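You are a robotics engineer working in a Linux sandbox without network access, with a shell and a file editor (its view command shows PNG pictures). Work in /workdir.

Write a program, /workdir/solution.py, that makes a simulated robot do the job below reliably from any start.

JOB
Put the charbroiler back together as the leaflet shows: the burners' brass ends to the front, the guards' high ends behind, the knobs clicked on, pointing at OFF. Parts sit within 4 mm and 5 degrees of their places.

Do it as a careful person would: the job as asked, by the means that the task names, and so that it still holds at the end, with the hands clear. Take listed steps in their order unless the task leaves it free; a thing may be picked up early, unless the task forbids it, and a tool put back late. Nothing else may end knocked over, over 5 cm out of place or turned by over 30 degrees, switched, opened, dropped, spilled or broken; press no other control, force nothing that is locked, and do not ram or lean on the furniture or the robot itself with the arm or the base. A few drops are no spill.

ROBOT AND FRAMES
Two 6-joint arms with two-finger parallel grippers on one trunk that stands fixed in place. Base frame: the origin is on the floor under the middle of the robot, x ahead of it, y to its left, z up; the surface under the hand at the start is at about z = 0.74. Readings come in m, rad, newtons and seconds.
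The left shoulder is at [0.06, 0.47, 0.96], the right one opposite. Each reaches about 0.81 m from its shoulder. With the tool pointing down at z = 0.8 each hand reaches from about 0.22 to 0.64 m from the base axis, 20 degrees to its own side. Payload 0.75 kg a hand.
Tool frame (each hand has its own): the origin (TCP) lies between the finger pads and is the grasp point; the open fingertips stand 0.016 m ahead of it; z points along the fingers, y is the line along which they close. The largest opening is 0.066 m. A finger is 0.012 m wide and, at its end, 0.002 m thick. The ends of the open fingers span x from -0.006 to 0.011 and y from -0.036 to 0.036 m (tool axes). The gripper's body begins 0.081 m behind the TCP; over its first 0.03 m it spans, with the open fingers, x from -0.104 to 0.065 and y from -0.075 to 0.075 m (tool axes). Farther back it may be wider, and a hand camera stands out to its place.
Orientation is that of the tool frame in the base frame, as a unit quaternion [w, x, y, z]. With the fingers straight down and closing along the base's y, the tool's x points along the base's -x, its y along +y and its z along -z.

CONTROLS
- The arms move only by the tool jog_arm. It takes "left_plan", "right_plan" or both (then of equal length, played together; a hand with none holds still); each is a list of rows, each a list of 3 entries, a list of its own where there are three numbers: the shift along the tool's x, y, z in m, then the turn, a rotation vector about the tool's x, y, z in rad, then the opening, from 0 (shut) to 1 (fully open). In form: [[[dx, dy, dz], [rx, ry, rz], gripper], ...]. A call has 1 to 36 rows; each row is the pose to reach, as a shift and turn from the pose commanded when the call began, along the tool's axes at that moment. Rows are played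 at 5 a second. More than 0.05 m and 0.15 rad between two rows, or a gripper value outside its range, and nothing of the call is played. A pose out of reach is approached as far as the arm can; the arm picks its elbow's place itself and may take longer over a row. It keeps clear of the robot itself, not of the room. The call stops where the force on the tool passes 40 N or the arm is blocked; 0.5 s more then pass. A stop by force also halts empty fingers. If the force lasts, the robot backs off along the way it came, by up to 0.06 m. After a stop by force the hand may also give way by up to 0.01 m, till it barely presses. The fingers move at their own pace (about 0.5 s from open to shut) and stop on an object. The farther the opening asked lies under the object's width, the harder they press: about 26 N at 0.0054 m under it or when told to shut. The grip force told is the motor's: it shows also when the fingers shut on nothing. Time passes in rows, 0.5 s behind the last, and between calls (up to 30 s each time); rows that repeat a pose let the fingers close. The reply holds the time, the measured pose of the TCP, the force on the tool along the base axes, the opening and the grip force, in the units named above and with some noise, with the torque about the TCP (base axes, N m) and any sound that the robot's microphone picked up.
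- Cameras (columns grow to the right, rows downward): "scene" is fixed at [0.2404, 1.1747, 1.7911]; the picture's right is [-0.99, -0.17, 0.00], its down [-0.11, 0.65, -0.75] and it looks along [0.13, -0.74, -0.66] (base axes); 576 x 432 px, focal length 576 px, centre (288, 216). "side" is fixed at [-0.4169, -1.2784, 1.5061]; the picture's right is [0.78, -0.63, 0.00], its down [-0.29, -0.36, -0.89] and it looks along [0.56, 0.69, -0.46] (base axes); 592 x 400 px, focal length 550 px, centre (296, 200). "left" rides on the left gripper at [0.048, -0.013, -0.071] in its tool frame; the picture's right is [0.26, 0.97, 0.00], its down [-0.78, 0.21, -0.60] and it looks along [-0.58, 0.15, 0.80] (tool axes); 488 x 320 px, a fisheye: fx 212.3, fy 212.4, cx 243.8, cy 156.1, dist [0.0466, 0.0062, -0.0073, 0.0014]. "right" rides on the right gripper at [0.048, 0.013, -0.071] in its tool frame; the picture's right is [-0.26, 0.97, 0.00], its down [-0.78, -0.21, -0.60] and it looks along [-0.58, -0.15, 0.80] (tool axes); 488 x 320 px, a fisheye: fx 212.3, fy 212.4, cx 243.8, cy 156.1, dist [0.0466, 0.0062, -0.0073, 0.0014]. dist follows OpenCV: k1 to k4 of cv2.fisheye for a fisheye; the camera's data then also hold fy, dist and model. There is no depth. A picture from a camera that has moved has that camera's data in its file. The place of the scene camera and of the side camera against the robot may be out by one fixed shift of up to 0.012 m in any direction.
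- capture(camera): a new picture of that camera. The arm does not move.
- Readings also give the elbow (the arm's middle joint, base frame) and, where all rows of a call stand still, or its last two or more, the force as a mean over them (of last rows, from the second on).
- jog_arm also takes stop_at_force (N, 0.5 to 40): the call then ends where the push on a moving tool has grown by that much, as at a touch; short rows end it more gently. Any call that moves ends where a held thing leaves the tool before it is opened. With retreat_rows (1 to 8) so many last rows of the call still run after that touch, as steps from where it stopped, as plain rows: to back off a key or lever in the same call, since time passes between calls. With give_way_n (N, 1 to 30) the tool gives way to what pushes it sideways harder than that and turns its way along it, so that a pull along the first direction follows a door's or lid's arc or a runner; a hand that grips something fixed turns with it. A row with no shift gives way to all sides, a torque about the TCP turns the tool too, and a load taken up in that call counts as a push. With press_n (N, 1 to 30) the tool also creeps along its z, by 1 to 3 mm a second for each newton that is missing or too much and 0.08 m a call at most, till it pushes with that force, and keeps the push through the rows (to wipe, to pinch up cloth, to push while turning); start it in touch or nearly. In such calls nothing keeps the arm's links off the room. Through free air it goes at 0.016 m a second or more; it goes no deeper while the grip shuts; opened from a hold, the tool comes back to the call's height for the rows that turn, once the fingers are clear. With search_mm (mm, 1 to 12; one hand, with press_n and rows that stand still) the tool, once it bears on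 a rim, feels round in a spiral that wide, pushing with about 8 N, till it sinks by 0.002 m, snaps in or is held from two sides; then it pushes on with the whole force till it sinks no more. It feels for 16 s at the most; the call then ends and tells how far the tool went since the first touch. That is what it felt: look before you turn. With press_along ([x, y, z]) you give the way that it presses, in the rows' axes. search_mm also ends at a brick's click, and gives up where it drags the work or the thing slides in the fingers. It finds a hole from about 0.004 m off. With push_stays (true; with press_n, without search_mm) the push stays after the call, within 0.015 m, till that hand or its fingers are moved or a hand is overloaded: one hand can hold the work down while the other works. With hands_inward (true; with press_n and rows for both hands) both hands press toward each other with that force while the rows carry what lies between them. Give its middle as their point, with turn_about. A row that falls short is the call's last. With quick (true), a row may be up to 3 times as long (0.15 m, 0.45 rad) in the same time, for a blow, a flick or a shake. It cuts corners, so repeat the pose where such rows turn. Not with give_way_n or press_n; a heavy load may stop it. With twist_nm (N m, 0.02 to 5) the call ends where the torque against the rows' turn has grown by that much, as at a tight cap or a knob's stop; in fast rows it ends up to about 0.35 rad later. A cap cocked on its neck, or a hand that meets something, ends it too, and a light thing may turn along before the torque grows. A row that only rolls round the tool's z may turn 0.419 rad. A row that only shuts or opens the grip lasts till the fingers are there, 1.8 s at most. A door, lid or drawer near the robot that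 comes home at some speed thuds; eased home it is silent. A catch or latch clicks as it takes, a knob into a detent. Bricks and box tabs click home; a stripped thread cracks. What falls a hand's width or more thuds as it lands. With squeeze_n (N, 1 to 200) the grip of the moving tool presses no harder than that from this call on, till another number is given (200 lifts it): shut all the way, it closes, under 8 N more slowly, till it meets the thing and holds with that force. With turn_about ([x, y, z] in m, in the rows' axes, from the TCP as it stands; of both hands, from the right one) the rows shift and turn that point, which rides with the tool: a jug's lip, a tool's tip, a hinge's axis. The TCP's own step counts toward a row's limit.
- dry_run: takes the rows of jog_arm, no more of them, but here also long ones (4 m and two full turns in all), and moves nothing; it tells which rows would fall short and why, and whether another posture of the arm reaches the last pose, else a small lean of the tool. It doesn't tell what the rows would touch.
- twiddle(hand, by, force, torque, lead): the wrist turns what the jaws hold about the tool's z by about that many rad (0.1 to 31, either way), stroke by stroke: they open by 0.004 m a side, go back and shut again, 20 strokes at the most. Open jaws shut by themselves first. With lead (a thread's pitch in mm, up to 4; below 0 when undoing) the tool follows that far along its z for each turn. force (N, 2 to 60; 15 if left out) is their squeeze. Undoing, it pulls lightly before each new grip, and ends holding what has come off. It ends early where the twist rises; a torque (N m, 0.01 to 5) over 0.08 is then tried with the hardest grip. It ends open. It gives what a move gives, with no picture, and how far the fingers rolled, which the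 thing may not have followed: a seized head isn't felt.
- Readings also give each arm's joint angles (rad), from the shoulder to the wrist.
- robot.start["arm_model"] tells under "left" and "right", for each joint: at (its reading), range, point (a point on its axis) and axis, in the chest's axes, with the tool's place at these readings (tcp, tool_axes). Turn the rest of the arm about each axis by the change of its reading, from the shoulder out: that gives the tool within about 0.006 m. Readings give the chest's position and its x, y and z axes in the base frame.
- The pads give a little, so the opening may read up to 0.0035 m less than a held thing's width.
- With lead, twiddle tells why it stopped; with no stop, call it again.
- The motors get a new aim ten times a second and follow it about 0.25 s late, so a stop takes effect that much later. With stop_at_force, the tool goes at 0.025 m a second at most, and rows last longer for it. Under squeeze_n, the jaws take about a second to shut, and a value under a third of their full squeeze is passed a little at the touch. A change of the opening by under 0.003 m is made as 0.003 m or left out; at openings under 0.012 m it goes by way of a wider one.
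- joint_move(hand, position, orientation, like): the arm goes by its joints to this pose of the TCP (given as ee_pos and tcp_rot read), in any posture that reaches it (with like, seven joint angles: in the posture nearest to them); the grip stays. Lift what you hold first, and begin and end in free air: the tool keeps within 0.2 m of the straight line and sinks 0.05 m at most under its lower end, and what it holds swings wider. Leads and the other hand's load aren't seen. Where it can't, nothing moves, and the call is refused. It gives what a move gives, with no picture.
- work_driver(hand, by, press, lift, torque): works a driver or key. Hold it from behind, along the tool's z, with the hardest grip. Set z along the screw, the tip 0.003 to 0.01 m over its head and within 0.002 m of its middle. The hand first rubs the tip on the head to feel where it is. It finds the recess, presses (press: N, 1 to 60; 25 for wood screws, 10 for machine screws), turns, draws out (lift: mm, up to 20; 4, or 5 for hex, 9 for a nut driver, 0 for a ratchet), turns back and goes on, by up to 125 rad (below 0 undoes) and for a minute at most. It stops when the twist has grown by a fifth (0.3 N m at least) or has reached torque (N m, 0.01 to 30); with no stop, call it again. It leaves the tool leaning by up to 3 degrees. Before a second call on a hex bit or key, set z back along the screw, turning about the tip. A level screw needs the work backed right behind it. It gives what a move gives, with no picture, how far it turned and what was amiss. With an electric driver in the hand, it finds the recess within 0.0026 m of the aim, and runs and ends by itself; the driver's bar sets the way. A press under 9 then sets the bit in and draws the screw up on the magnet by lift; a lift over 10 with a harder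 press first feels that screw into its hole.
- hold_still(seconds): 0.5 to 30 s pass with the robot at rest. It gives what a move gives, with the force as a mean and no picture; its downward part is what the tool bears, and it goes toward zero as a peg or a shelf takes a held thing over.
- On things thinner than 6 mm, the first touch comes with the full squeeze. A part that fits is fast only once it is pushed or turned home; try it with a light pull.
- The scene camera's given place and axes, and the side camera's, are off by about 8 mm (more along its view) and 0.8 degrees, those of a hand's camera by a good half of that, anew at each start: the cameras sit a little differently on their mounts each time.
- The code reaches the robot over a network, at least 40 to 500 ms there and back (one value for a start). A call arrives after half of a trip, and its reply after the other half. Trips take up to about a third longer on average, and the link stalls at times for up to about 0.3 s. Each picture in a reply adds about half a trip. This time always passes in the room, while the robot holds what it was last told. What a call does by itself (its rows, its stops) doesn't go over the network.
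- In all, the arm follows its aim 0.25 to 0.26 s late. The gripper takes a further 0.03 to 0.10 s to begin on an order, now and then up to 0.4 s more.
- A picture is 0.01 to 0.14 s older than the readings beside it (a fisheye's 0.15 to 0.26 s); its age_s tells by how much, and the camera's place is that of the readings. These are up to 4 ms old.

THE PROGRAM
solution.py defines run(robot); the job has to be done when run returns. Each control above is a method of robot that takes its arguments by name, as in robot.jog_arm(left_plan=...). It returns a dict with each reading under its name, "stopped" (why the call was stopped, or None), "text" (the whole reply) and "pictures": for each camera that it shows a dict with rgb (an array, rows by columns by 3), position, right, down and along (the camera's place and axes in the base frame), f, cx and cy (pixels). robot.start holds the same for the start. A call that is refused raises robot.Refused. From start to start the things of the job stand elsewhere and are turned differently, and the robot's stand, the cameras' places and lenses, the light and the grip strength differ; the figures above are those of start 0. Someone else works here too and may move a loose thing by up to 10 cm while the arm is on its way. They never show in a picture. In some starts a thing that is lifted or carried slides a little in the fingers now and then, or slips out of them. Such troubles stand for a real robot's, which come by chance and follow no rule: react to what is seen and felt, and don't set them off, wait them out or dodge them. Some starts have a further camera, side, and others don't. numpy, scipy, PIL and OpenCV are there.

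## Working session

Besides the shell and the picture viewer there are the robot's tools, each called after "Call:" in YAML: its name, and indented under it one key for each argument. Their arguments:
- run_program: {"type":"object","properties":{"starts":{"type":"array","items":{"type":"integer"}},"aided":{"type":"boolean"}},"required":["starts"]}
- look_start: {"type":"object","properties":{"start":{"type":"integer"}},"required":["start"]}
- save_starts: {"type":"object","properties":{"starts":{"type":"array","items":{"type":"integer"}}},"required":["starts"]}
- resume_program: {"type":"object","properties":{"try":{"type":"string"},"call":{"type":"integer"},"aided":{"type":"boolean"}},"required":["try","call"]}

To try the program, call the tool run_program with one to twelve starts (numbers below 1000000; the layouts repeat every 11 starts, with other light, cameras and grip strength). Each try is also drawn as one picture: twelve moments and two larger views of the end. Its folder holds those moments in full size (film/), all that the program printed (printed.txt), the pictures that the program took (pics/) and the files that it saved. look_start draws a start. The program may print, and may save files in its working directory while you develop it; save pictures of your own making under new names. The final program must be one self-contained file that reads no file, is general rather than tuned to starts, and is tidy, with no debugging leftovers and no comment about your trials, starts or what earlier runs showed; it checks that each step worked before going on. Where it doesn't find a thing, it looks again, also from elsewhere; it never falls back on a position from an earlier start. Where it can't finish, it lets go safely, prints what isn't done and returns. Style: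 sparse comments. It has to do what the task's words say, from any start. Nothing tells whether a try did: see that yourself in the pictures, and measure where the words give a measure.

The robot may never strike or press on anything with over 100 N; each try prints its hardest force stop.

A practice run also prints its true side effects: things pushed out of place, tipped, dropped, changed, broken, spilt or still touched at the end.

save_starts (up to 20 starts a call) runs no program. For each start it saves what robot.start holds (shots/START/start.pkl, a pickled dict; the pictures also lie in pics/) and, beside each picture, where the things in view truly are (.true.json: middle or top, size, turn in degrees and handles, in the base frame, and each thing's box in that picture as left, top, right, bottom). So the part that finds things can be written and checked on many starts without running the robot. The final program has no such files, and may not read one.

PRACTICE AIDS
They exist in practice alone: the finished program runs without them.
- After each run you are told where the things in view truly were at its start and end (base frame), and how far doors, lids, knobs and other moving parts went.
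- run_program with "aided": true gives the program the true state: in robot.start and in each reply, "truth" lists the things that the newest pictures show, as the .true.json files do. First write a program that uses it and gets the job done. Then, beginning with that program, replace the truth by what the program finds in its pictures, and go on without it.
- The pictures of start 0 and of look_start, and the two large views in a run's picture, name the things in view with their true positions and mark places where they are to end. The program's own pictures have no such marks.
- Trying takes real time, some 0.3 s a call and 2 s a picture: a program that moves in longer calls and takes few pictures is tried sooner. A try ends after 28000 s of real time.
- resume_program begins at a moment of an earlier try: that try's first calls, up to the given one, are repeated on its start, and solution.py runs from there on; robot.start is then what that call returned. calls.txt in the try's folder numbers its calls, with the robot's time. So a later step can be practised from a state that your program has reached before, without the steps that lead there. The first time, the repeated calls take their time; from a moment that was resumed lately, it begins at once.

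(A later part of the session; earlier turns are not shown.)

```bash
cd /workdir && cat src/c_vision.py src/d_search.py
```

```text
# ---------------------------------------------------------------- fitting models to pictures

class Picture:
    def __init__(self, data):
        self.rgb = data['rgb'].astype(np.float32)
        self.grey = self.rgb.mean(2)
        self.focal = np.array([data['f'], data.get('fy', data['f'])])
        self.centre = np.array([data['cx'], data['cy']])
        self.dist = data['dist'] if data.get('model') == 'fisheye' else None
        axes = Rotation.from_matrix(np.array([data['right'], data['down'], data['along']]).T).as_matrix()
        self.pose = frame(data['position'], axes)
        self.free = np.zeros(self.grey.shape, np.uint8)
        self.free[2:-2, 2:-2] = 1
        if self.dist is not None:
            v, u = np.indices(self.grey.shape)
            self.free[np.hypot(u - self.centre[0], v - self.centre[1]) > 0.485 * self.grey.shape[1]] = 0
        fine = np.abs(self.grey - cv2.GaussianBlur(self.grey, (0, 0), 1.5))
        self.layers = None
        self.noise = 1.5 * np.median(fine[self.free > 0]) + 0.2

    def project(self, P):
        if self.dist is None:
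            return P[..., :2] / np.maximum(P[..., 2:], 1e-3) * self.focal + self.centre
        r = np.maximum(np.hypot(P[..., 0], P[..., 1]), 1e-9)
        a = np.minimum(np.arctan2(r, P[..., 2]), 1.5)
        k, a2 = self.dist, a * a
        scale = a * (1 + a2 * (k[0] + a2 * (k[1] + a2 * (k[2] + a2 * k[3])))) / r
        return P[..., :2] * scale[..., None] * self.focal + self.centre

    def tones(self):
        """Per pixel: log brightness, and how dark and how warm it is beside the pale table."""
        if self.layers is None:
            smooth = cv2.GaussianBlur(self.rgb, (0, 0), 0.7) + 4
            grey = smooth.mean(2)
            hue = (smooth[..., 0] - smooth[..., 2]) / grey
            seen = self.free > 0
            pale = np.percentile(grey[seen], 70)
            neutral = np.median(hue[seen & (grey > pale)])
            dark = np.clip((0.6 - grey / pale) / 0.25, 0, 1)
            warm = np.clip((hue - neutral - 0.08) / 0.15, 0, 1) * np.clip((grey / pale - 0.2) / 0.1, 0, 1)
            warm = np.maximum(warm, np.clip((grey - 240) / 12, 0, 1))
            self.layers = np.dstack([np.log(grey), dark * (1 - warm), warm]).astype(np.float32)
        return self.layers

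    def hide(self, P, margin):
        """Takes what lies behind points (in the camera's frame) out of the picture."""
        outline = cv2.convexHull(np.clip(self.project(P), -2000, 2000).astype(np.int32))
        cv2.fillConvexPoly(self.free, outline, 0)
        cv2.polylines(self.free, [outline], True, 0, 2 * margin)

    def read(self, layer, uv):
        grid = uv.reshape(-1, uv.shape[-2], 2).astype(np.float32)
        values = cv2.remap(layer, grid, None, cv2.INTER_LINEAR, borderMode=cv2.BORDER_REPLICATE)
        return values.reshape(uv.shape[:-1] + layer.shape[2:])

    def shows(self, uv):
        u, v = np.clip(np.rint(uv), 0, np.array(self.free.shape[::-1]) - 1).astype(int).reshape(-1, 2).T
        return self.free[v, u].reshape(uv.shape[:-1]) > 0


class Edges:
    """The edges of a shape that a picture should show at pose T (shape to camera)."""

    def __init__(self, pic, shape, T, others=(), backlit=False, spacing=3.0):
        self.pic, self.shape = pic, shape
        eye = inv(T)[:3, 3]
        uv = pic.project(carry(T, shape.P))
        sight = eye - shape.P
        one, two = (shape.n1 * sight).sum(1) > 0, (shape.n2 * sight).sum(1) > 0
        facing = np.select([shape.kind == shape.ROUND, shape.kind == shape.MARK], [one != two, two], one | two)
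        i = np.flatnonzero(facing & pic.shows(uv))
        cells = np.c_[shape.edge[i], uv[i] // spacing].astype(np.int64) @ (1 << 24, 1 << 12, 1)
        i = i[np.sort(np.unique(cells, return_index=True)[1])]
        lifted = shape.P[i] + shape.out[i] * 0.4 * MM
        hidden, backed = shape.crossed(lifted, eye) if len(i) else (np.zeros(0, bool),) * 2
        for other, pose in others:
            if len(i):
                into = inv(pose) @ T
                before, behind = other.crossed(carry(into, lifted), inv(pose)[:3, 3])
                hidden, backed = hidden | before, backed | behind
        rim = (one != two)[i] & ~backed & np.isin(shape.kind[i], (shape.CREASE, shape.ROUND))
        keep = ~hidden & (rim | (not shape.outline_only))
        self.index, self.rim = i[keep], rim[keep]
        i = self.index
        kind, tone = shape.kind[i], shape.tone[i]
        self.sign = np.where(kind == shape.MARK, np.where(tone == 'white', -1, 1), self.rim & (tone == 'iron') & backlit)
        self.outward = np.where((kind == shape.MARK)[:, None], shape.n1[i], shape.out[i])
        self.edge = np.unique(shape.edge[i], return_inverse=True)[1]
        self.place(T)

    def __len__(self):
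        return len(self.index)

    def place(self, T):
        P, R = self.shape.P[self.index], T[:3, :3]
        X = carry(T, P)
        self.uv = self.pic.project(X)
        slope = (self.pic.project(X[:, None] + 1e-5 * R.T) - self.uv[:, None]) / 1e-5
        self.along = unit(np.einsum('nk,nkc->nc', self.shape.T[self.index], slope))
        across = self.along[:, ::-1] * (1, -1)
        flip = np.einsum('nk,nkc,nc->n', self.outward, slope, across) < 0
        self.across = np.where(flip[:, None], -across, across)
        g = np.einsum('nkc,nc->nk', slope, self.across)
        self.J = np.c_[g, np.cross(P, g)]

    def evidence(self, reach, step):
        """Edge strength across each point, for offsets from -reach to reach pixels."""
        pad = int(round(3 / step))
        offsets = np.arange(-int(reach / step) - pad, int(reach / step) + pad + 1) * step
        line = self.uv[:, None] + self.across[:, None] * offsets[:, None]
        band = line[:, None] + self.along[:, None, None] * np.arange(-3, 3.1, 1.5)[:, None, None]
        values = self.pic.read(self.pic.rgb, band).mean(1)
        first = gaussian_filter1d(values, 0.8 / step, axis=1, order=1) / step
        second = gaussian_filter1d(values - values.mean(1, keepdims=True), 1.0 / step, axis=1, order=2) / step ** 2
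        strength = np.sqrt((first ** 2 + 1.5 * second ** 2).mean(2))
        signed = np.maximum(first.mean(2) * self.sign[:, None], 0)
        level = gaussian_filter1d(values.mean(2), 2 / step, axis=1)
        floor = 0.35 * self.pic.noise + 0.008 * level
        strength = np.where(self.sign[:, None] != 0, signed, strength)
        floor = np.where(self.sign[:, None] != 0, floor + 0.04 * level, floor)
        inner = slice(pad, -pad)
        return offsets[inner], strength[:, inner], floor[:, inner], self.pic.shows(line)[:, inner]

    def match(self, window):
        """Offset of the likeliest edge near each point, and how clear it is (0 to 1)."""
        d, s, floor, shown = self.evidence(2.5 * window + 0.5, 0.5)
        peak = (s[:, 1:-1] >= s[:, :-2]) & (s[:, 1:-1] > s[:, 2:]) & shown[:, 1:-1]
        clear = (s ** 2 / (s ** 2 + 4 * floor ** 2))[:, 1:-1] * peak
        k = (clear * np.sqrt(s[:, 1:-1]) * np.exp(-0.5 * (d[1:-1] / window) ** 2)).argmax(1)
        n = np.arange(len(k))
        a, b, c = s[n, k], s[n, k + 1], s[n, k + 2]
        return d[k + 1] + np.clip(0.25 * (c - a) / np.maximum(2 * b - a - c, 1e-6), -0.25, 0.25), clear[n, k]

    def weights(self, offset, clear, window):
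        """Inverse variances; the points of one edge share its error."""
        w = clear / (1 + (offset / window) ** 2) ** 2
        bias = 0.25 ** 2 + (0.2 * MM * norm(self.J[:, :3], axis=1)) ** 2
        return w / (0.7 ** 2 + np.bincount(self.edge, clear)[self.edge] * bias / 2)

    def search(self, cov, rng, tries):
        """Twists within the covariance that lay the edges best on those of the picture."""
        root = np.linalg.cholesky(cov + 1e-14 * np.eye(6))
        A = self.J @ root
        reach = int(np.clip(3 * np.percentile(norm(A, axis=1), 80), 5, 45))
        _, s, floor, shown = self.evidence(reach, 1.0)
        table = s ** 2 / (s ** 2 + 9 * floor ** 2) * np.clip(s / gaussian_filter1d(s + 1e-3, 2.5, axis=1), 0, 1.6)
        table = (table - gaussian_filter1d(table, 6, axis=1)) * shown
        weight = 1 / np.sqrt(1 + np.bincount(self.edge)[self.edge] / 8)
        table = np.pad(table * weight[:, None], ((0, 0), (1, 1))).astype(np.float32)
        pick = rng.permutation(len(A))[:400]
        A, table = A[pick].astype(np.float32), table[pick]
        rows = np.arange(len(A)) * table.shape[1]
        gain = 60 / weight[pick].sum()
        sharp = A.T @ A / len(A)
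        z = (rng.standard_normal((tries, 6)) * 1.2).astype(np.float32)
        z[0] = 0
        for blur, keep in ((2.5, 60), (1.6, 40), (1.0, 20), (0.6, 10), (0.6, 10)):
            soft = gaussian_filter1d(table, blur, axis=1).ravel() * max(blur, 1)
            columns = np.clip(z @ A.T + (reach + 1.5), 0, 2 * reach + 2).astype(np.int32)
            score = gain * soft[columns + rows].sum(1) - 0.5 * (z ** 2).sum(1)
            order = np.argsort(-score)
            best = []
            while len(order) and len(best) < keep:
                best.append(z[order[0]])
                gap = z[order] - best[-1]
                order = order[((gap @ sharp) * gap).sum(1) > (0.8 * blur) ** 2]
            best = np.array(best)
            jitter = np.linalg.cholesky(np.linalg.inv(sharp / (0.45 * blur) ** 2 + 2 * np.eye(6)))
            z = np.vstack([best] * 60)
            z[len(best):] += rng.standard_normal((len(z) - len(best), 6)) @ jitter.T
        return best @ root.T


class Fit:
    """Pose of a shape in the camera's frame, from a guess with a covariance in the shape's own axes."""

    def __init__(self, pic, shape, guess, cov, others=(), backlit=False, tries=3000, runs=2):
        self.pose, self.cov, self.info = guess, cov, np.zeros((6, 6))
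        self.count = self.support = self.rim_support = 0
        self.surprise, self.merit = 0.0, -np.inf
        self.pull = np.zeros(6)
        edges = Edges(pic, shape, guess, others, backlit)
        if len(edges) < 12:
            return
        starts = edges.search(cov, np.random.default_rng(0), tries)[:runs] if tries else np.zeros((1, 6))
        prior = np.linalg.inv(cov + 1e-14 * np.eye(6))
        for start in starts:
            T = guess @ twist(start)
            edges = Edges(pic, shape, T, others, backlit)
            if len(edges) < 12:
                continue
            for window in (2.0, 1.4, 1.0, 1.0):
                offset, clear = edges.match(window)
                away = untwist(inv(guess) @ T)
                step = np.zeros(6)
                for _ in range(4):
                    w = edges.weights(offset - edges.J @ step, clear, window)
                    info = edges.J.T @ (edges.J * w[:, None])
                    step = np.linalg.solve(info + prior, edges.J.T @ (w * offset) - prior @ away)
                T = T @ twist(step)
                left = offset - edges.J @ step
                edges.place(T)
            away = untwist(inv(guess) @ T)
            hit = clear * np.exp(-0.5 * (left / 0.8) ** 2)
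            share = 1 / np.sqrt(1 + np.bincount(edges.edge)[edges.edge] / 8)
            support = hit @ share / share.sum()
            merit = 80 * support - 0.5 * away @ prior @ away
            if merit > self.merit:
                self.pose, self.info, self.cov = T, info, np.linalg.inv(info + prior)
                self.count, self.support, self.merit = len(edges), support, merit
                self.rim_support = hit[edges.rim].mean() if edges.rim.any() else 0
                self.surprise, self.pull = away @ prior @ away, prior @ away
                self.edges, self.hit = edges, hit


# ---------------------------------------------------------------- searching the table

class Overhead:
    """Pictures laid onto level planes, where edges at a plane's height agree from all views."""

    def __init__(self, views, x, y, cell=2 * MM):
        self.views, self.cell, self.levels = views, cell, {}
        self.x, self.y = np.arange(*x, cell), np.arange(*y, cell)
        self.grid = np.stack(np.meshgrid(self.x, self.y, [0.0], indexing='ij'), -1)[:, :, 0].astype(np.float32)
        self.open = np.ones(self.grid.shape[:2], np.uint8)

    def keep_to_table(self):
        _, _, dark, warm = self.level(TABLE)
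        pale = cv2.morphologyEx((dark + warm < 0.3).astype(np.uint8), cv2.MORPH_OPEN, np.ones((5, 5), np.uint8))
        outlines = cv2.findContours(pale, cv2.RETR_EXTERNAL, cv2.CHAIN_APPROX_SIMPLE)[0]
        top = cv2.fillConvexPoly(0 * self.open, cv2.convexHull(max(outlines, key=cv2.contourArea)), 1)
        self.open &= cv2.erode(top, np.ones((5, 5), np.uint8))

    def blank(self, P):
        cells = np.rint((P[:, 1::-1] - (self.y[0], self.x[0])) / self.cell).astype(np.int32)
        cv2.fillConvexPoly(self.open, cv2.convexHull(cells), 0)
        cv2.polylines(self.open, [cv2.convexHull(cells)], True, 0, 3)

    def level(self, z):
        """Edge direction (doubled angle, two layers), darkness and warmth of colour at a height."""
        key = int(round(z / (1.5 * self.cell)))
        if key not in self.levels:
            total, count = np.zeros((4,) + self.grid.shape[:2], np.float32), 1e-3
            for pic, camera in self.views:
                X = carry(inv(camera).astype(np.float32), self.grid + np.float32([0, 0, key * 1.5 * self.cell]))
                uv = pic.project(X)
                seen = cv2.erode(pic.shows(uv).astype(np.uint8), np.ones((3, 3), np.uint8)) * (X[..., 2] > 0)
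                weight = (seen / (1 + (norm(X, axis=2) / pic.focal[0] / self.cell) ** 3)).astype(np.float32)
                grey, dark, warm = np.moveaxis(pic.read(pic.tones(), uv), 2, 0)
                gx, gy = np.gradient(grey)
                layers = [gx * gx - gy * gy, 2 * gx * gy, gx * gx + gy * gy]
                a, b, power = (cv2.GaussianBlur(v, (0, 0), 0.7) for v in layers)
                scale = power + 0.012 ** 2 + 0.3 * cv2.GaussianBlur(power, (0, 0), 2)
                total += np.array([a / scale, b / scale, dark, warm]) * weight
                count = count + weight
            self.levels[key] = total / (count + 0.1)
        return self.levels[key]

    def scores(self, pattern, yaw, base):
        total = np.zeros(self.grid.shape[:2], np.float32)
        rows, columns = total.shape
        layers = {}
        for (x, y, z), angle, layer, weight in pattern:
            level = self.level(base + z)
            key = id(level), angle, layer
            if key not in layers:
                turn = np.float32(2 * (angle + yaw))
                layers[key] = self.open * (level[layer] if layer else level[0] * np.cos(turn) + level[1] * np.sin(turn))
            i, j = np.rint((rz(yaw) @ (x, y, 0))[:2] / self.cell).astype(int)
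            if abs(i) < rows and abs(j) < columns:
                total[max(-i, 0):rows - max(i, 0), max(-j, 0):columns - max(j, 0)] += (
                    weight * layers[key][max(i, 0):rows + min(i, 0), max(j, 0):columns + min(j, 0)])
        return total

    def find(self, shape, yaws, count, base=TABLE):
        """The likeliest level poses of a shape, best first."""
        pattern, found = top_pattern(shape), []
        for yaw in yaws:
            score = self.scores(pattern, yaw, base)
            peaks = np.flatnonzero(score == cv2.dilate(score, np.ones((9, 9), np.uint8)))
            for k in peaks[np.argsort(-score.flat[peaks])[:count]]:
                found.append((score.flat[k], flat(*self.grid.reshape(-1, 3)[k, :2], yaw, base)))
        ends, best = np.array([shape.low, shape.high]) * (1, 0, 0), []
        for score, T in sorted(found, key=lambda f: -f[0]):
            if all(norm(carry(T, ends) - carry(other, ends), axis=1).max() > 0.022 for _, other in best):
                best.append((score, T))
            if len(best) == count:
                break
        return best


def top_pattern(shape):
    """What marks a shape from above: (point, direction across the edge, layer, weight)."""
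    rng = np.random.default_rng(0)
    P = shape.P + shape.out * 0.4 * MM
    open_above = ~shape.crossed(P, np.array([0.01, 0.01, 5.0]))[0]
    level = (np.abs(shape.T[:, 2]) < 0.5) & open_above & (shape.kind != shape.ROUND)
    across = np.round(np.arctan2(shape.T[:, 0], -shape.T[:, 1]) % np.pi, 2)
    pattern = []
    for ends, share in ((False, 0.7), (True, 0.3)):
        i = np.flatnonzero(level & ((np.abs(shape.T[:, 1]) > 0.7) == ends))
        i = rng.permutation(i)[:int(110 * share)]
        pattern += [(shape.P[k], across[k], 0, share / len(i)) for k in i]
    middle = min(shape.high[2] / 2, 0.012)
    spots = rng.uniform(shape.low - 0.014, shape.high + 0.014, (4000, 3))
    spots[:, 2] = middle
    inside = np.maximum.reduceat(spots @ shape.planes[:, :3].T + shape.planes[:, 3], shape.starts, 1) < -2 * MM
    beside = spots[np.abs(shape.distance(spots) - 0.011) < 0.003][:24]
    for layer, tones in ((2, ('iron',)), (3, ('brass', 'copper'))):
        within = spots[inside[:, np.isin(shape.tones, tones)].any(1)][:24]
        if len(within):
            pattern += [(p, 0, layer, 0.6 / len(within)) for p in within]
            pattern += [(p, 0, layer, -0.5 / len(beside)) for p in beside]
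    return pattern
```

```bash
cd /workdir && cat src/e_arm.py
```

```text
# ---------------------------------------------------------------- the arms

UPPER_ARM, ELBOW_SET, FOREARM, HAND = 0.3059, 0.196, 0.3, 0.1997
LOWEST = np.array([-2.0, -1.1, ELBOW_SET + 0.3, -2.8, 0.26, -2.85])
HIGHEST = np.array([2.0, 1.265, 2.8, 2.8, 2.05, 2.85])
FAST, SLOW = 32 * MM, 5 * MM
CAMERA_MOUNT = {'left': frame((0.048, -0.0128, -0.071), rot((-0.5433, -0.4199, 1.2654))),
                'right': frame((0.048, 0.0128, -0.0702), rot((-0.4481, -0.5832, 1.7606)))}


def chain(q):
    """Tool pose from the shoulder, the elbow and wrist, and the tool's twist per joint."""
    turned = rz(q[0])
    fore = turned @ ry(q[1] + q[2])
    rolled = fore @ rz(q[3])
    R = rolled @ ry(q[4]) @ rz(q[5])
    elbow = turned @ ry(q[1] + ELBOW_SET)[:, 2] * UPPER_ARM
    wrist = elbow + fore[:, 2] * FOREARM
    axes = np.array([(0, 0, 1), turned[:, 1], turned[:, 1], fore[:, 2], rolled[:, 1], R[:, 2]])
    return frame(wrist + R[:, 2] * HAND, R), np.array([elbow, wrist]), axes


def jacobian(q):
    T, (elbow, wrist), axes = chain(q)
    levers = T[:3, 3] - np.array([0 * elbow, 0 * elbow, elbow, wrist, wrist, wrist])
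    return np.c_[np.cross(axes, levers) @ T[:3, :3], axes @ T[:3, :3]].T


def unchain(T):
    """Joint angles for tool poses from the shoulder; beyond reach the elbow comes out straight."""
    x, y, z = np.moveaxis(T[..., :3, 3] - T[..., :3, 2] * HAND, -1, 0)
    pan, r = np.arctan2(y, x), np.hypot(x, y)
    bend = np.arccos(np.clip((r * r + z * z - UPPER_ARM ** 2 - FOREARM ** 2) / (2 * UPPER_ARM * FOREARM), -1, 1))
    lift = np.arctan2(r, z) - np.arctan2(FOREARM * np.sin(bend), UPPER_ARM + FOREARM * np.cos(bend))
    c, s, cf, sf = np.cos(pan), np.sin(pan), np.cos(lift + bend), np.sin(lift + bend)
    rows = np.array([[c * cf, s * cf, -sf], [-s, c, 0 * c], [c * sf, s * sf, cf]])
    W = np.moveaxis(rows, (0, 1), (-2, -1)) @ T[..., :3, :3]
    return np.stack([pan, lift - ELBOW_SET, bend + ELBOW_SET, np.arctan2(W[..., 1, 2], W[..., 0, 2]),
                     np.arccos(np.clip(W[..., 2, 2], -1, 1)), np.arctan2(W[..., 2, 1], -W[..., 2, 0])], -1)


def allowed(q, slack=0.0):
    return ((q > LOWEST - slack) & (q < HIGHEST + slack)).all(-1)


def effort(q, weight):
    """How far the shoulder must trail its command in order to rise with a load."""
    fore = q[..., 1] + q[..., 2]
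    wrist = UPPER_ARM * np.sin(q[..., 1] + ELBOW_SET) + FOREARM * np.sin(fore)
    hand = HAND * (np.sin(fore) * np.cos(q[..., 4]) + np.cos(fore) * np.cos(q[..., 3]) * np.sin(q[..., 4]))
    return 0.0428 + 0.09 * (wrist - 0.45) + 0.0091 * weight * (wrist + hand)


def with_shoulder(q, angle, height):
    """The posture with the shoulder at a given angle, the wrist at a height above its own and the hand's bearing kept."""
    T, (_, wrist), _ = chain(q)
    drop = wrist[2] + height - UPPER_ARM * np.cos(angle + ELBOW_SET)
    elbow = max(np.arccos(np.clip(drop / FOREARM, -1, 1)) - angle, LOWEST[2] - 0.05)
    wrist = chain(np.r_[q[0], angle, elbow, q[3:]])[1][1]
    return unchain(frame(wrist + HAND * T[:3, 2], T[:3, :3]))


class Play:
    """How far the joints rest from their command: sag, and friction against the last motion."""
    JERK = np.array([1.2, 2, 2.7, 3, 3, 3]) * 1e-3

    def __init__(self):
        self.values = 1e-3 * np.array([[0, 0, 0, 2.3, 0, 0], [23, 60, 6.6, 19.4, 29, 2.5], [5, 0, 4, 7, 0, 1],
                                       [0, 0, 20, 3, 0, 0], [0, 0, 20, 4, 0, 0], [0, 0, 0, 3, 0, 0]])
        doubt = 1e-3 * np.array([[2, 3, 0, 1, 2, 0], [6, 15, 1, 3, 8, 0.7], [8, 15, 3, 2, 4, 2],
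                                 [3, 3, 15, 1, 1, 0], [6, 6, 15, 1, 1, 0], [3, 3, 0, 1, 1, 0]])
        self.cov = np.array([np.diag(d ** 2) for d in doubt])
        self.side, self.weight = np.zeros(6), 0.0

    def terms(self, q, side):
        far = UPPER_ARM * np.sin(q[1] + ELBOW_SET) + FOREARM * np.sin(q[1] + q[2]) - 0.45
        load = -self.weight * chain(q)[0][2, :3] @ jacobian(q)[:3]
        return np.c_[np.ones(6), np.full(6, far), load, -side, -side * far, -side * np.abs(load)]

    def offset(self, q, side):
        return (self.terms(q, side) * self.values).sum(1)

    def unsettle(self, milliradians):
        """Lets the sag drift, and the friction a little."""
        self.cov[:, 0, 0] += np.square(1e-3 * np.asarray(milliradians))
        self.cov[:, 3, 3] += np.square(0.25e-3 * np.asarray(milliradians))

    def learn(self, q, command, sliding):
        h = self.terms(q, self.side)
        gain = np.einsum('jab,jb->ja', self.cov, h) * sliding[:, None]
        stretched = np.array([0, 1, 2, 0, 1, 0]) * 1.2e-3 / max(q[2] - ELBOW_SET, 0.2)
        total = (gain * h).sum(1) + (0.8 * self.JERK) ** 2 + stretched ** 2
        self.values += gain * ((q - command - (h * self.values).sum(1)) / total)[:, None]
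        self.cov -= gain[:, :, None] * gain[:, None] / total[:, None, None]


class Halted(Exception):
    """A step did not go as planned."""


class Lost(Halted):
    """A part is not where it was thought to be."""

    def __init__(self, part, how):
        super().__init__(f'a {part.kind.name} {how}')
        self.part = part


class Arm:
    """One arm. q holds joint readings; tool and camera give where these truly put the hand."""
    DOUBT = np.r_[25 * MM, 25 * MM, 5 * MM, np.array([0.4, 0.4, 2, 0.8, 0.8, 2.5, 2.5, 2.5]) * DEG,
                  np.full(3, 1.2 * MM), np.full(3, 0.2 * DEG)]
    SCATTER = spread(0.6, 0.17)
    SUBSETS = np.array(list(itertools.product((False, True), repeat=6)))

    def __init__(self, robot, hand):
        self.robot, self.hand = robot, hand
        self.side = 1 if hand == 'left' else -1
        self.shoulder = np.array([0.06, 0.47 * self.side, 0.96])
        self.mount = CAMERA_MOUNT[hand]
        self.errors, self.cov, self.sights = np.zeros(17), np.diag(self.DOUBT ** 2), []
        self.local = np.zeros(6)
        self.play, self.stall = Play(), 0.071
        self.hold(None)
        self.read(robot.start)
        self.grip = 1.0
        self.command, self.adrift = self.reading, True

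    def read(self, reply):
        value = lambda name: np.array(reply[f'{self.hand}_{name}'], float)
        turn = Rotation.from_quat(np.roll(value('tcp_rot'), -1)).as_matrix()
        self.reading, self.angles = frame(value('ee_pos') - self.shoulder, turn), value('joint angles')
        q = self.angles[[0, 1, 3, 4, 5, 6]] * (-self.side, 1, 1, -self.side, 1, -self.side)
        J, miss = jacobian(q)[:3], (inv(chain(q)[0]) @ self.reading)[:3, 3]
        self.q = q + J.T @ np.linalg.solve(J @ J.T + 0.1 * np.eye(3), miss)
        self.opening = float(value('gripper_width'))
        if self.part:
            self.part.pose = self.tool() @ self.held

    # where the hand truly is

    def base(self, errors):
        return frame(self.shoulder + errors[:3], rot((errors[3], errors[4], 0)))

    def modelled(self, q, errors):
        return self.base(errors) @ chain(q + errors[5:11])[0] @ self.mount @ twist(errors[11:])

    def slopes(self, q, errors):
        camera = self.modelled(q, errors)
        from_base = adjoint(inv(camera) @ self.base(errors))[:, :5]
        return np.c_[from_base, adjoint(inv(self.mount)) @ jacobian(q + errors[5:11]), np.eye(6)]

    def camera(self, q=None):
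        return self.modelled(self.q if q is None else q, self.errors) @ twist(self.local)

    def tool(self, q=None):
        return self.camera(q) @ inv(self.mount)

    def joints(self, tools):
        end = self.mount @ twist(self.errors[11:]) @ twist(self.local) @ inv(self.mount)
        return unchain(inv(self.base(self.errors)) @ tools @ inv(end)) - self.errors[5:11]

    def forearm(self, q):
        elbow, wrist = carry(self.base(self.errors), chain(q + self.errors[5:11])[1])
        return np.linspace(elbow, wrist, 9)

    def camera_cov(self):
        H = self.slopes(self.q, self.errors)
        return H @ self.cov @ H.T + self.SCATTER

    def calibrate(self, camera, info):
        """Takes in where a picture of the body has shown the camera to be."""
        noise = np.linalg.inv(info + np.linalg.inv(spread(100, 30)))
        self.sights.append((self.q, camera, np.linalg.inv(noise + self.SCATTER)))
        for _ in range(3 if len(self.sights) < 4 else 1):
            H, g = np.diag(self.DOUBT ** -2), -self.errors / self.DOUBT ** 2
            for q, seen, weight in self.sights:
                miss, J = untwist(inv(self.modelled(q, self.errors)) @ seen), self.slopes(q, self.errors)
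                trust = 1 / (1 + miss @ weight @ miss / 25) if len(self.sights) > 3 else 1
                H, g = H + trust * J.T @ weight @ J, g + trust * J.T @ weight @ miss
            self.cov = np.linalg.inv(H)
            self.errors = self.errors + self.cov @ g
        self.local = 0.8 * self.SCATTER @ weight @ untwist(inv(self.modelled(self.q, self.errors)) @ camera)

    def hold(self, part, held=None, width=None):
        self.part, self.held, self.width, self.load_support = part, held, width, 0.6
        self.play.weight = part.kind.weight if part else 0.0
        self.play.unsettle([0, 3, 3, 1, 2, 0])

    # moving

    def can_lift(self, q):
        """Far out, the shoulder can hold and lower a heavy part but not raise it."""
        return effort(q, self.play.weight) < self.stall

    def rest_command(self):
        self.play.side = np.zeros(6)
        return chain(np.clip(self.q - self.play.offset(self.q, self.play.side), LOWEST, HIGHEST))[0]

    def anchor(self):
        """In free air, makes the commanded pose known again."""
        if self.adrift:
            goal = self.rest_command()
            turn = np.roll(Rotation.from_matrix(goal[:3, :3]).as_quat(), 1)
            try:
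                reply = self.robot.joint_move(hand=self.hand, position=(goal[:3, 3] + self.shoulder).tolist(),
                                              orientation=turn.tolist(), like=self.angles.tolist())
            except self.robot.Refused:
                return
            self.read(reply)
            self.command, self.adrift = goal, bool(reply['stopped'])
            self.play.unsettle([3, 8, 8, 3, 3, 3])

    def send(self, poses, **options):
        steps = [untwist(inv(self.command) @ T).tolist() for T in poses]
        reply = self.robot.jog_arm(**{self.hand + '_plan': [[s[:3], s[3:], self.grip] for s in steps]}, **options)
        self.command = poses[-1]
        self.read(reply)
        short = any(words in reply['text'] for words in ('out of reach', "robot's body", 'short by'))
        if reply['stopped'] or short or options:
            self.command, self.adrift = self.rest_command(), True
            self.play.unsettle([5, 15, 10, 5, 5, 5])
        if self.part and ('left the tool' in str(reply['stopped']) or self.opening < self.width - 6 * MM):
            raise Lost(self.part, 'slipped out of the fingers')
        if short or reply['stopped'] and not options:
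            raise Halted(f"the {self.hand} arm was stopped: {reply['stopped'] or 'out of reach'}")
        return reply

    def set_fingers(self, opening):
        self.grip = float(np.clip(opening / FULL_OPENING, 0, 1))
        self.send([self.command] * 3)

    @staticmethod
    def stride(a, b):
        """Length of a move, with turns counted as the way of a point 0.31 m out."""
        twists = np.array([jacobian(q) @ (b - a) for q in (a, (a + b) / 2, b)])
        return max(norm(twists[:, :3], axis=1).max(), 0.31 * norm(twists[:, 3:], axis=1).max(), 0.2 * np.abs(b - a).max())

    def move(self, path, pace=FAST, touching=False):
        """Takes the joints through the given angles. A joint that is to rest gets a command in the middle of its play."""
        play, rows, travel = self.play, [], 0.0
        last, q = unchain(self.command), self.q
        for goal in path:
            start, step, side = q, goal - q, np.sign(goal - q)
            eased = last + 0.8 * (play.offset(q, play.side) - play.offset(q, 0 * side))
            pace_here = pace if min(q[2], goal[2]) > ELBOW_SET + 0.6 else min(pace, FAST / 2)
            parts = int(np.ceil(self.stride(q, goal) / pace_here - 0.1)) or 1
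            for share in np.arange(0 if pace < FAST and (side != play.side)[:3].any() else 1, parts + 1) / parts:
                q = start + step * share
                command = np.where(side == 0, eased, q - play.offset(q, side))
                command[2] = max(command[2], ELBOW_SET + 0.2)
                count = int(self.stride(last, command) / (40 * MM if pace == FAST else 8 * MM)) + 1
                rows += [chain(last + (command - last) * k / count)[0] for k in range(1, count + 1)]
                last = command
            play.side, travel = side, travel + norm(step)
        play.unsettle(np.array([0.6, 1.5, 1.5, 0.8, 1.2, 0.7]) * (0.7 + 2.5 * min(travel, 1.5)))
        self.local = self.local * np.exp(-travel ** 2)
        rows.append(rows[-1])
        for first in range(0, len(rows), 36):
            self.send(rows[first:first + 36])
        if self.part and side[1] < 0 and self.q[1] - q[1] > 0.012 and self.q[1] - last[1] > 0.082:
            self.stall = min(self.stall, effort(self.q, play.weight) - 0.002)
        elif pace < FAST:
            done = (self.q - start) * side
            play.learn(self.q, last, done > np.maximum(0.7 * np.abs(step), 2e-3) if touching else (side != 0) & (done > -2e-3))

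    def trimmed(self, goal, point, upright):
        """Joint angles toward a tool pose; a joint stays put where moving it would do more harm than good."""
        wanted = self.joints(goal)
        if not allowed(wanted, 0.08):
            raise Halted(f'the {self.hand} arm cannot reach')
        step = wanted - self.q
        A = np.array([1, 1, upright, 0.04, 0.04, 0.1])[:, None] * adjoint(inv(frame(point)) @ goal) @ jacobian(wanted)
        best, least, strong = self.q, np.inf, self.can_lift(self.q)
        for moving in self.SUBSETS:
            B = A[:, moving]
            change = np.zeros(6)
            change[moving] = step[moving] + np.linalg.solve(B.T @ B + 4e-4 * np.eye(moving.sum()), B.T @ A @ (step * ~moving))
            jerk = self.play.JERK * np.where(change * self.play.side > 0, 0.8, 1.0) * moving
            cost = norm(A @ (change - step)) ** 2 + norm(A * jerk) ** 2 + 4e-4 * norm(change - step) ** 2
            if cost < least and (strong or change[1] >= 0):
                best, least = self.q + change, cost
        return best

    def creep(self, goal, point=None, upright=1.0, tolerance=np.inf, touching=False):
        """A short exact move that brings a point of the hand or its load to where the goal has it."""
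        point = goal[:3, 3] if point is None else point
        for _ in range(4):
            q = self.trimmed(goal, point, upright)
            if (q == self.q).all():
                return
            self.move([q], SLOW, touching)
            miss = untwist(inv(frame(point)) @ self.tool() @ inv(goal) @ frame(point))
            if norm(miss * (1, 1, upright / 2, 0.02, 0.02, 0.1)) < tolerance:
                return
```

```bash
cd /workdir && cat src/f_bench.py
```

```text
# ---------------------------------------------------------------- what is known of the bench

class Part:
    def __init__(self, kind, pose):
        self.kind, self.pose, self.home = kind, pose, pose
        self.seat = None
        self.level = True

    def points(self):
        return carry(self.pose, self.kind.points)


class View:
    def __init__(self, pic, arm):
        self.pic, self.camera, self.cov = pic, arm.camera(), arm.camera_cov()


def levelled(T, z):
    return flat(T[0, 3], T[1, 3], yaw_of(T), z)


def stand_gap(P):
    out = np.abs(P) - STAND
    return (norm(np.maximum(out, 0), axis=1) + np.minimum(out.max(1), 0)).min()


class Bench:
    SLIPS = ([(0, 0, swing) for swing in (0, -4, 4)],
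             [(0, 0, swing) for swing in (-8, 8, -13, 13, -19, 19)] + [(-8, 0, 0), (8, 0, 0), (0, 6, 0)])

    def __init__(self, robot):
        self.robot = robot
        self.arms = [Arm(robot, hand) for hand in HANDS]
        self.body, self.parts = None, []
        self.far, self.wide = dict.fromkeys(SIDES, 0.75), 0.85

    def solids(self, skip=None):
        return [(BODY, self.body)] + [(part.kind.shape, part.pose) for part in self.parts if part is not skip]

    def gap(self, P, skip=None, reach=30 * MM):
        """Least distance of points from the body and the parts, up to reach."""
        least, low, high = reach, P.min(0), P.max(0)
        for shape, pose in self.solids(skip):
            corners = carry(pose, shape.corners)
            if (corners.min(0) < high + least).all() and (corners.max(0) > low - least).all():
                Q = carry(inv(pose), P)
                Q = Q[((Q > shape.low - abs(least)) & (Q < shape.high + abs(least))).all(1)]
                if len(Q):
                    least = min(least, shape.distance(Q).min())
        return least

    def bounds(self, P):
        """Least distance of points from the table, the robot's stand and what stands behind the parts."""
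        height, across = P[:, 2] - TABLE, carry(inv(self.body), P)[:, 1]
        far = np.select([across > OUTER, across < -OUTER], [self.far[1], self.far[-1]], 1.0)
        behind = 0.87 * (far + 0.014 + 0.55 * height - P[:, 0])
        return min(height.min(), behind.min(), (self.wide - np.abs(P[:, 1])).min(), stand_gap(P))

    def set_bounds(self):
        """The hands stay over the part of the table that the parts have shown to be free."""
        P = np.vstack([part.points() for part in self.parts] + [carry(self.body, BODY.corners) - (0.05, 0, 0)])
        self.far = {s: P[s * (P[:, 1] - self.body[1, 3]) > 0, 0].max() for s in SIDES}
        self.wide = max(0.8, np.abs(P[:, 1]).max() + 0.02)

    def room(self, arm, q, opening, part=None, held=None, reach=25 * MM):
        """Clearance of the hand, its load and the forearm from all but the given part."""
        tool, fingers = arm.tool(q), np.vstack(fingers_at(opening))
        groups = [(carry(tool, fingers), 0), (carry(tool, PALM_POINTS), 3 * MM), (arm.forearm(q), 50 * MM)]
        if held is not None:
            groups.append((carry(tool @ held, part.kind.points), 0))
        # The robot guards its stand by the pose that it is told, not by the true one.
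        least = min(reach, stand_gap(carry(chain(q)[0], np.vstack([fingers, PALM_POINTS])) + arm.shoulder) - 20 * MM)
        for P, padding in groups:
            least = min(least, self.bounds(P) - padding)
            if least > 0:
                least = self.gap(P, part, least + padding) - padding
        return least

    # single pictures

    def capture(self, camera):
        return Picture(self.robot.capture(camera=camera)['pictures'][camera])

    def fit(self, view, shape, pose, cov, skip=None, **options):
        into = inv(view.camera)
        A = adjoint(inv(into @ pose))
        others = [(s, into @ T) for s, T in self.solids(skip) if s is not shape or shape is not BODY]
        return Fit(view.pic, shape, into @ pose, cov + A @ view.cov @ A.T, others, **options)

    def sight(self, arm, fit, pose, freedom=np.zeros((6, 6))):
        """Calibrates an arm from a thing whose pose is known but for some freedom."""
        A = adjoint(inv(fit.pose))
        info = fit.info @ np.linalg.inv(np.eye(6) + freedom @ fit.info)
        arm.calibrate(pose @ inv(fit.pose), A.T @ info @ A)

    def hide_fingers(self, pic, arm):
        for P in fingers_at(arm.opening):
            pic.hide(carry(inv(arm.mount), P), 3)

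    def look(self, arm):
        pic = self.capture(arm.hand)
        self.hide_fingers(pic, arm)
        if arm.part:
            self.measure_load(arm, pic)
        fit = self.fit(View(pic, arm), BODY, self.body, np.zeros((6, 6)), tries=1500, runs=1)
        if fit.count > 80 and fit.support > 0.33:
            self.sight(arm, fit, self.body)
            if arm.part:
                arm.part.pose = arm.tool() @ arm.held
        return View(pic, arm)

    def measure_load(self, arm, pic):
        """Finds how the part lies in the fingers, between which it can slide and swing."""
        part, A = arm.part, adjoint(inv(arm.held) @ PADS)
        cov = A @ spread((3, 0.4, 2), (0.8, 3, 0.4)) @ A.T
        if part.kind is BURNER:
            A = adjoint(frame(12 * MM * UP))
            cov += A @ spread(0, (2.5, 0, 0)) @ A.T
        others = [(shape, inv(arm.camera()) @ T) for shape, T in self.solids(part)]
        fits = []
        for changes in self.SLIPS:
            for slide, sink, swing in changes:
                held = PADS @ frame((slide * MM, 0, sink * MM), ry(swing * DEG)) @ inv(PADS) @ arm.held
                fits.append(Fit(pic, part.kind.shape, inv(arm.mount) @ held, cov, others, tries=1500, runs=1))
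                fits[-1].merit -= norm((slide, sink, swing)) / 4
            fit = max(fits, key=lambda f: f.merit)
            if fit.support > max(0.85 * arm.load_support, 0.3):
                break
        arm.load_support = fit.support
        if fit.support > 0.25:
            arm.held = arm.mount @ fit.pose
            part.pose = arm.tool() @ arm.held

    def measure(self, part, arm, view, doubt, variants=(np.eye(4),), least=0.4):
        """Finds a resting part near where it is thought to be; False if it is not there."""
        fits = [self.fit(view, part.kind.shape, part.pose @ T, doubt, part) for T in variants]
        fits[0].merit += 1.5
        fit = max(fits, key=lambda f: f.merit)
        if fit.support < least or fit.count < 40:
            return False
        if part.level:
            height = part.pose[2, 3]
            self.sight(arm, fit, levelled(view.camera @ fit.pose, height), spread((100, 100, 0.7), (0.3, 0.3, 50)))
            part.pose = levelled(arm.camera() @ fit.pose, height)
        else:
            part.pose = view.camera @ fit.pose
        return True

    # the first survey

    def guess_body(self):
        """Poses of the body as the fixed cameras show it, likeliest first."""
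        found = []
        for camera in ('scene', 'side'):
            if camera in self.robot.start['pictures']:
                pic = self.capture(camera)
                overhead = Overhead([(pic, pic.pose)], (0.1, 0.95), (-0.55, 0.55), 3 * MM)
                for _, T in overhead.find(BODY, np.arange(-12, 13, 3) * DEG, 8):
                    fit = Fit(pic, BODY, inv(pic.pose) @ T, spread((7, 7, 15), (1, 1, 2.5)), tries=2000, runs=1)
                    found.append((fit.support, levelled(pic.pose @ fit.pose, TABLE)))
        return [T for _, T in sorted(found, key=lambda f: -f[0])]

    def find_mount(self, arm, pics):
        """The camera's place on the hand, from the outline of the open fingers."""
        A, nominal = adjoint(arm.mount), inv(arm.mount)
        fits = [Fit(pic, OPEN_FINGERS, nominal, A @ spread((3, 3, 5.5), 0.35) @ A.T, backlit=True) for pic in pics]
        arm.mount = inv(max(fits, key=lambda f: f.support).pose)

    def adopt(self, arm, shots):
        """Calibrates an arm from its first pictures; False if they do not show the body where it is thought to be."""
        now, good = arm.q, 0
        for k, (arm.q, pic) in enumerate(shots):
            arm.local = np.zeros(6)
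            fit = self.fit(View(pic, arm), BODY, self.body, np.zeros((6, 6)), tries=4000 if good else 20000, runs=3)
            if fit.count > (100 if good else 400) and fit.support > 0.37:
                self.sight(arm, fit, self.body)
                good += 1
        arm.q, arm.local = now, np.zeros(6)
        return good >= 3

    def views_of(self, arm, shots):
        now, views = arm.q, []
        for arm.q, pic in shots:
            views.append(View(pic, arm))
        arm.q = now
        return views

    def support(self, kind, pose, views):
        """How well pictures show a part at about a pose, and the pose that they show."""
        def seen(view):
            uv = view.pic.project(carry(inv(view.camera) @ pose, kind.points))
            shown = view.pic.shows(uv)
            return shown.mean() ** 2 * np.ptp(uv, axis=0).max() if shown.mean() > 0.4 else 0

        doubt = spread((8, 3, 0.5), (0.3, 0.3, 25 if kind is KNOB else 2))
        best = [view for view in sorted(views, key=seen)[-4:] if seen(view)]
        fits = [(view, self.fit(view, kind.shape, pose, doubt, tries=600, runs=1)) for view in best]
        fits = [(view, fit) for view, fit in fits if fit.count]
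        if not fits:
            return 0, pose
        moves = np.median([untwist(inv(pose) @ view.camera @ fit.pose) for view, fit in fits], axis=0)
        return np.mean([fit.support for _, fit in fits]), levelled(pose @ twist(moves), pose[2, 3])

    def missing(self, kind):
        return len(kind.seats) - sum(part.kind is kind for part in self.parts)

    def search_table(self, views, x=(0.12, 0.92), y=(-0.92, 0.88)):
        """Adds the parts that are not accounted for, as far as pictures show them on the table."""
        for view in views:
            for P in BODY_BLOCKS:
                view.pic.hide(carry(inv(view.camera) @ self.body, P), 2)
        overhead = Overhead([(view.pic, view.camera) for view in views], x, y, 2.5 * MM)
        overhead.keep_to_table()
        for kind, least in ((BURNER, 1.0), (GRATE, 0.6), (RADIANT, 0.55), (KNOB, 0.65), (TROUGH, 0.35), (GUARD, 0.35)):
            if not self.missing(kind):
                continue
            for part in self.parts:
                overhead.blank(part.points())
            yaws = np.arange(0, 360 / len(kind.turns), 45 if kind is KNOB else 4) * DEG
            rated = []
            for score, T in overhead.find(kind.shape, yaws, 2 * self.missing(kind) + 4):
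                support, T = self.support(kind, T, views) if score > least else (0, T)
                if support > 0.48:
                    rated.append((support + score / 2, Part(kind, T)))
            for _, part in sorted(rated, key=lambda r: -r[0]):
                if self.missing(kind) and self.gap(part.points()) > -2 * MM and self.apart(part):
                    self.parts.append(part)

    def apart(self, part):
        """Whether the part's outline from above is free of the others'."""
        outline = lambda p: cv2.convexHull((p.points()[:, :2] / MM).astype(np.float32))
        own = outline(part)
        return all(cv2.intersectConvexConvex(own, outline(other))[0] < 0.15 * cv2.contourArea(own)
                   for other in self.parts if other.pose[2, 3] < TABLE + 0.02)
```

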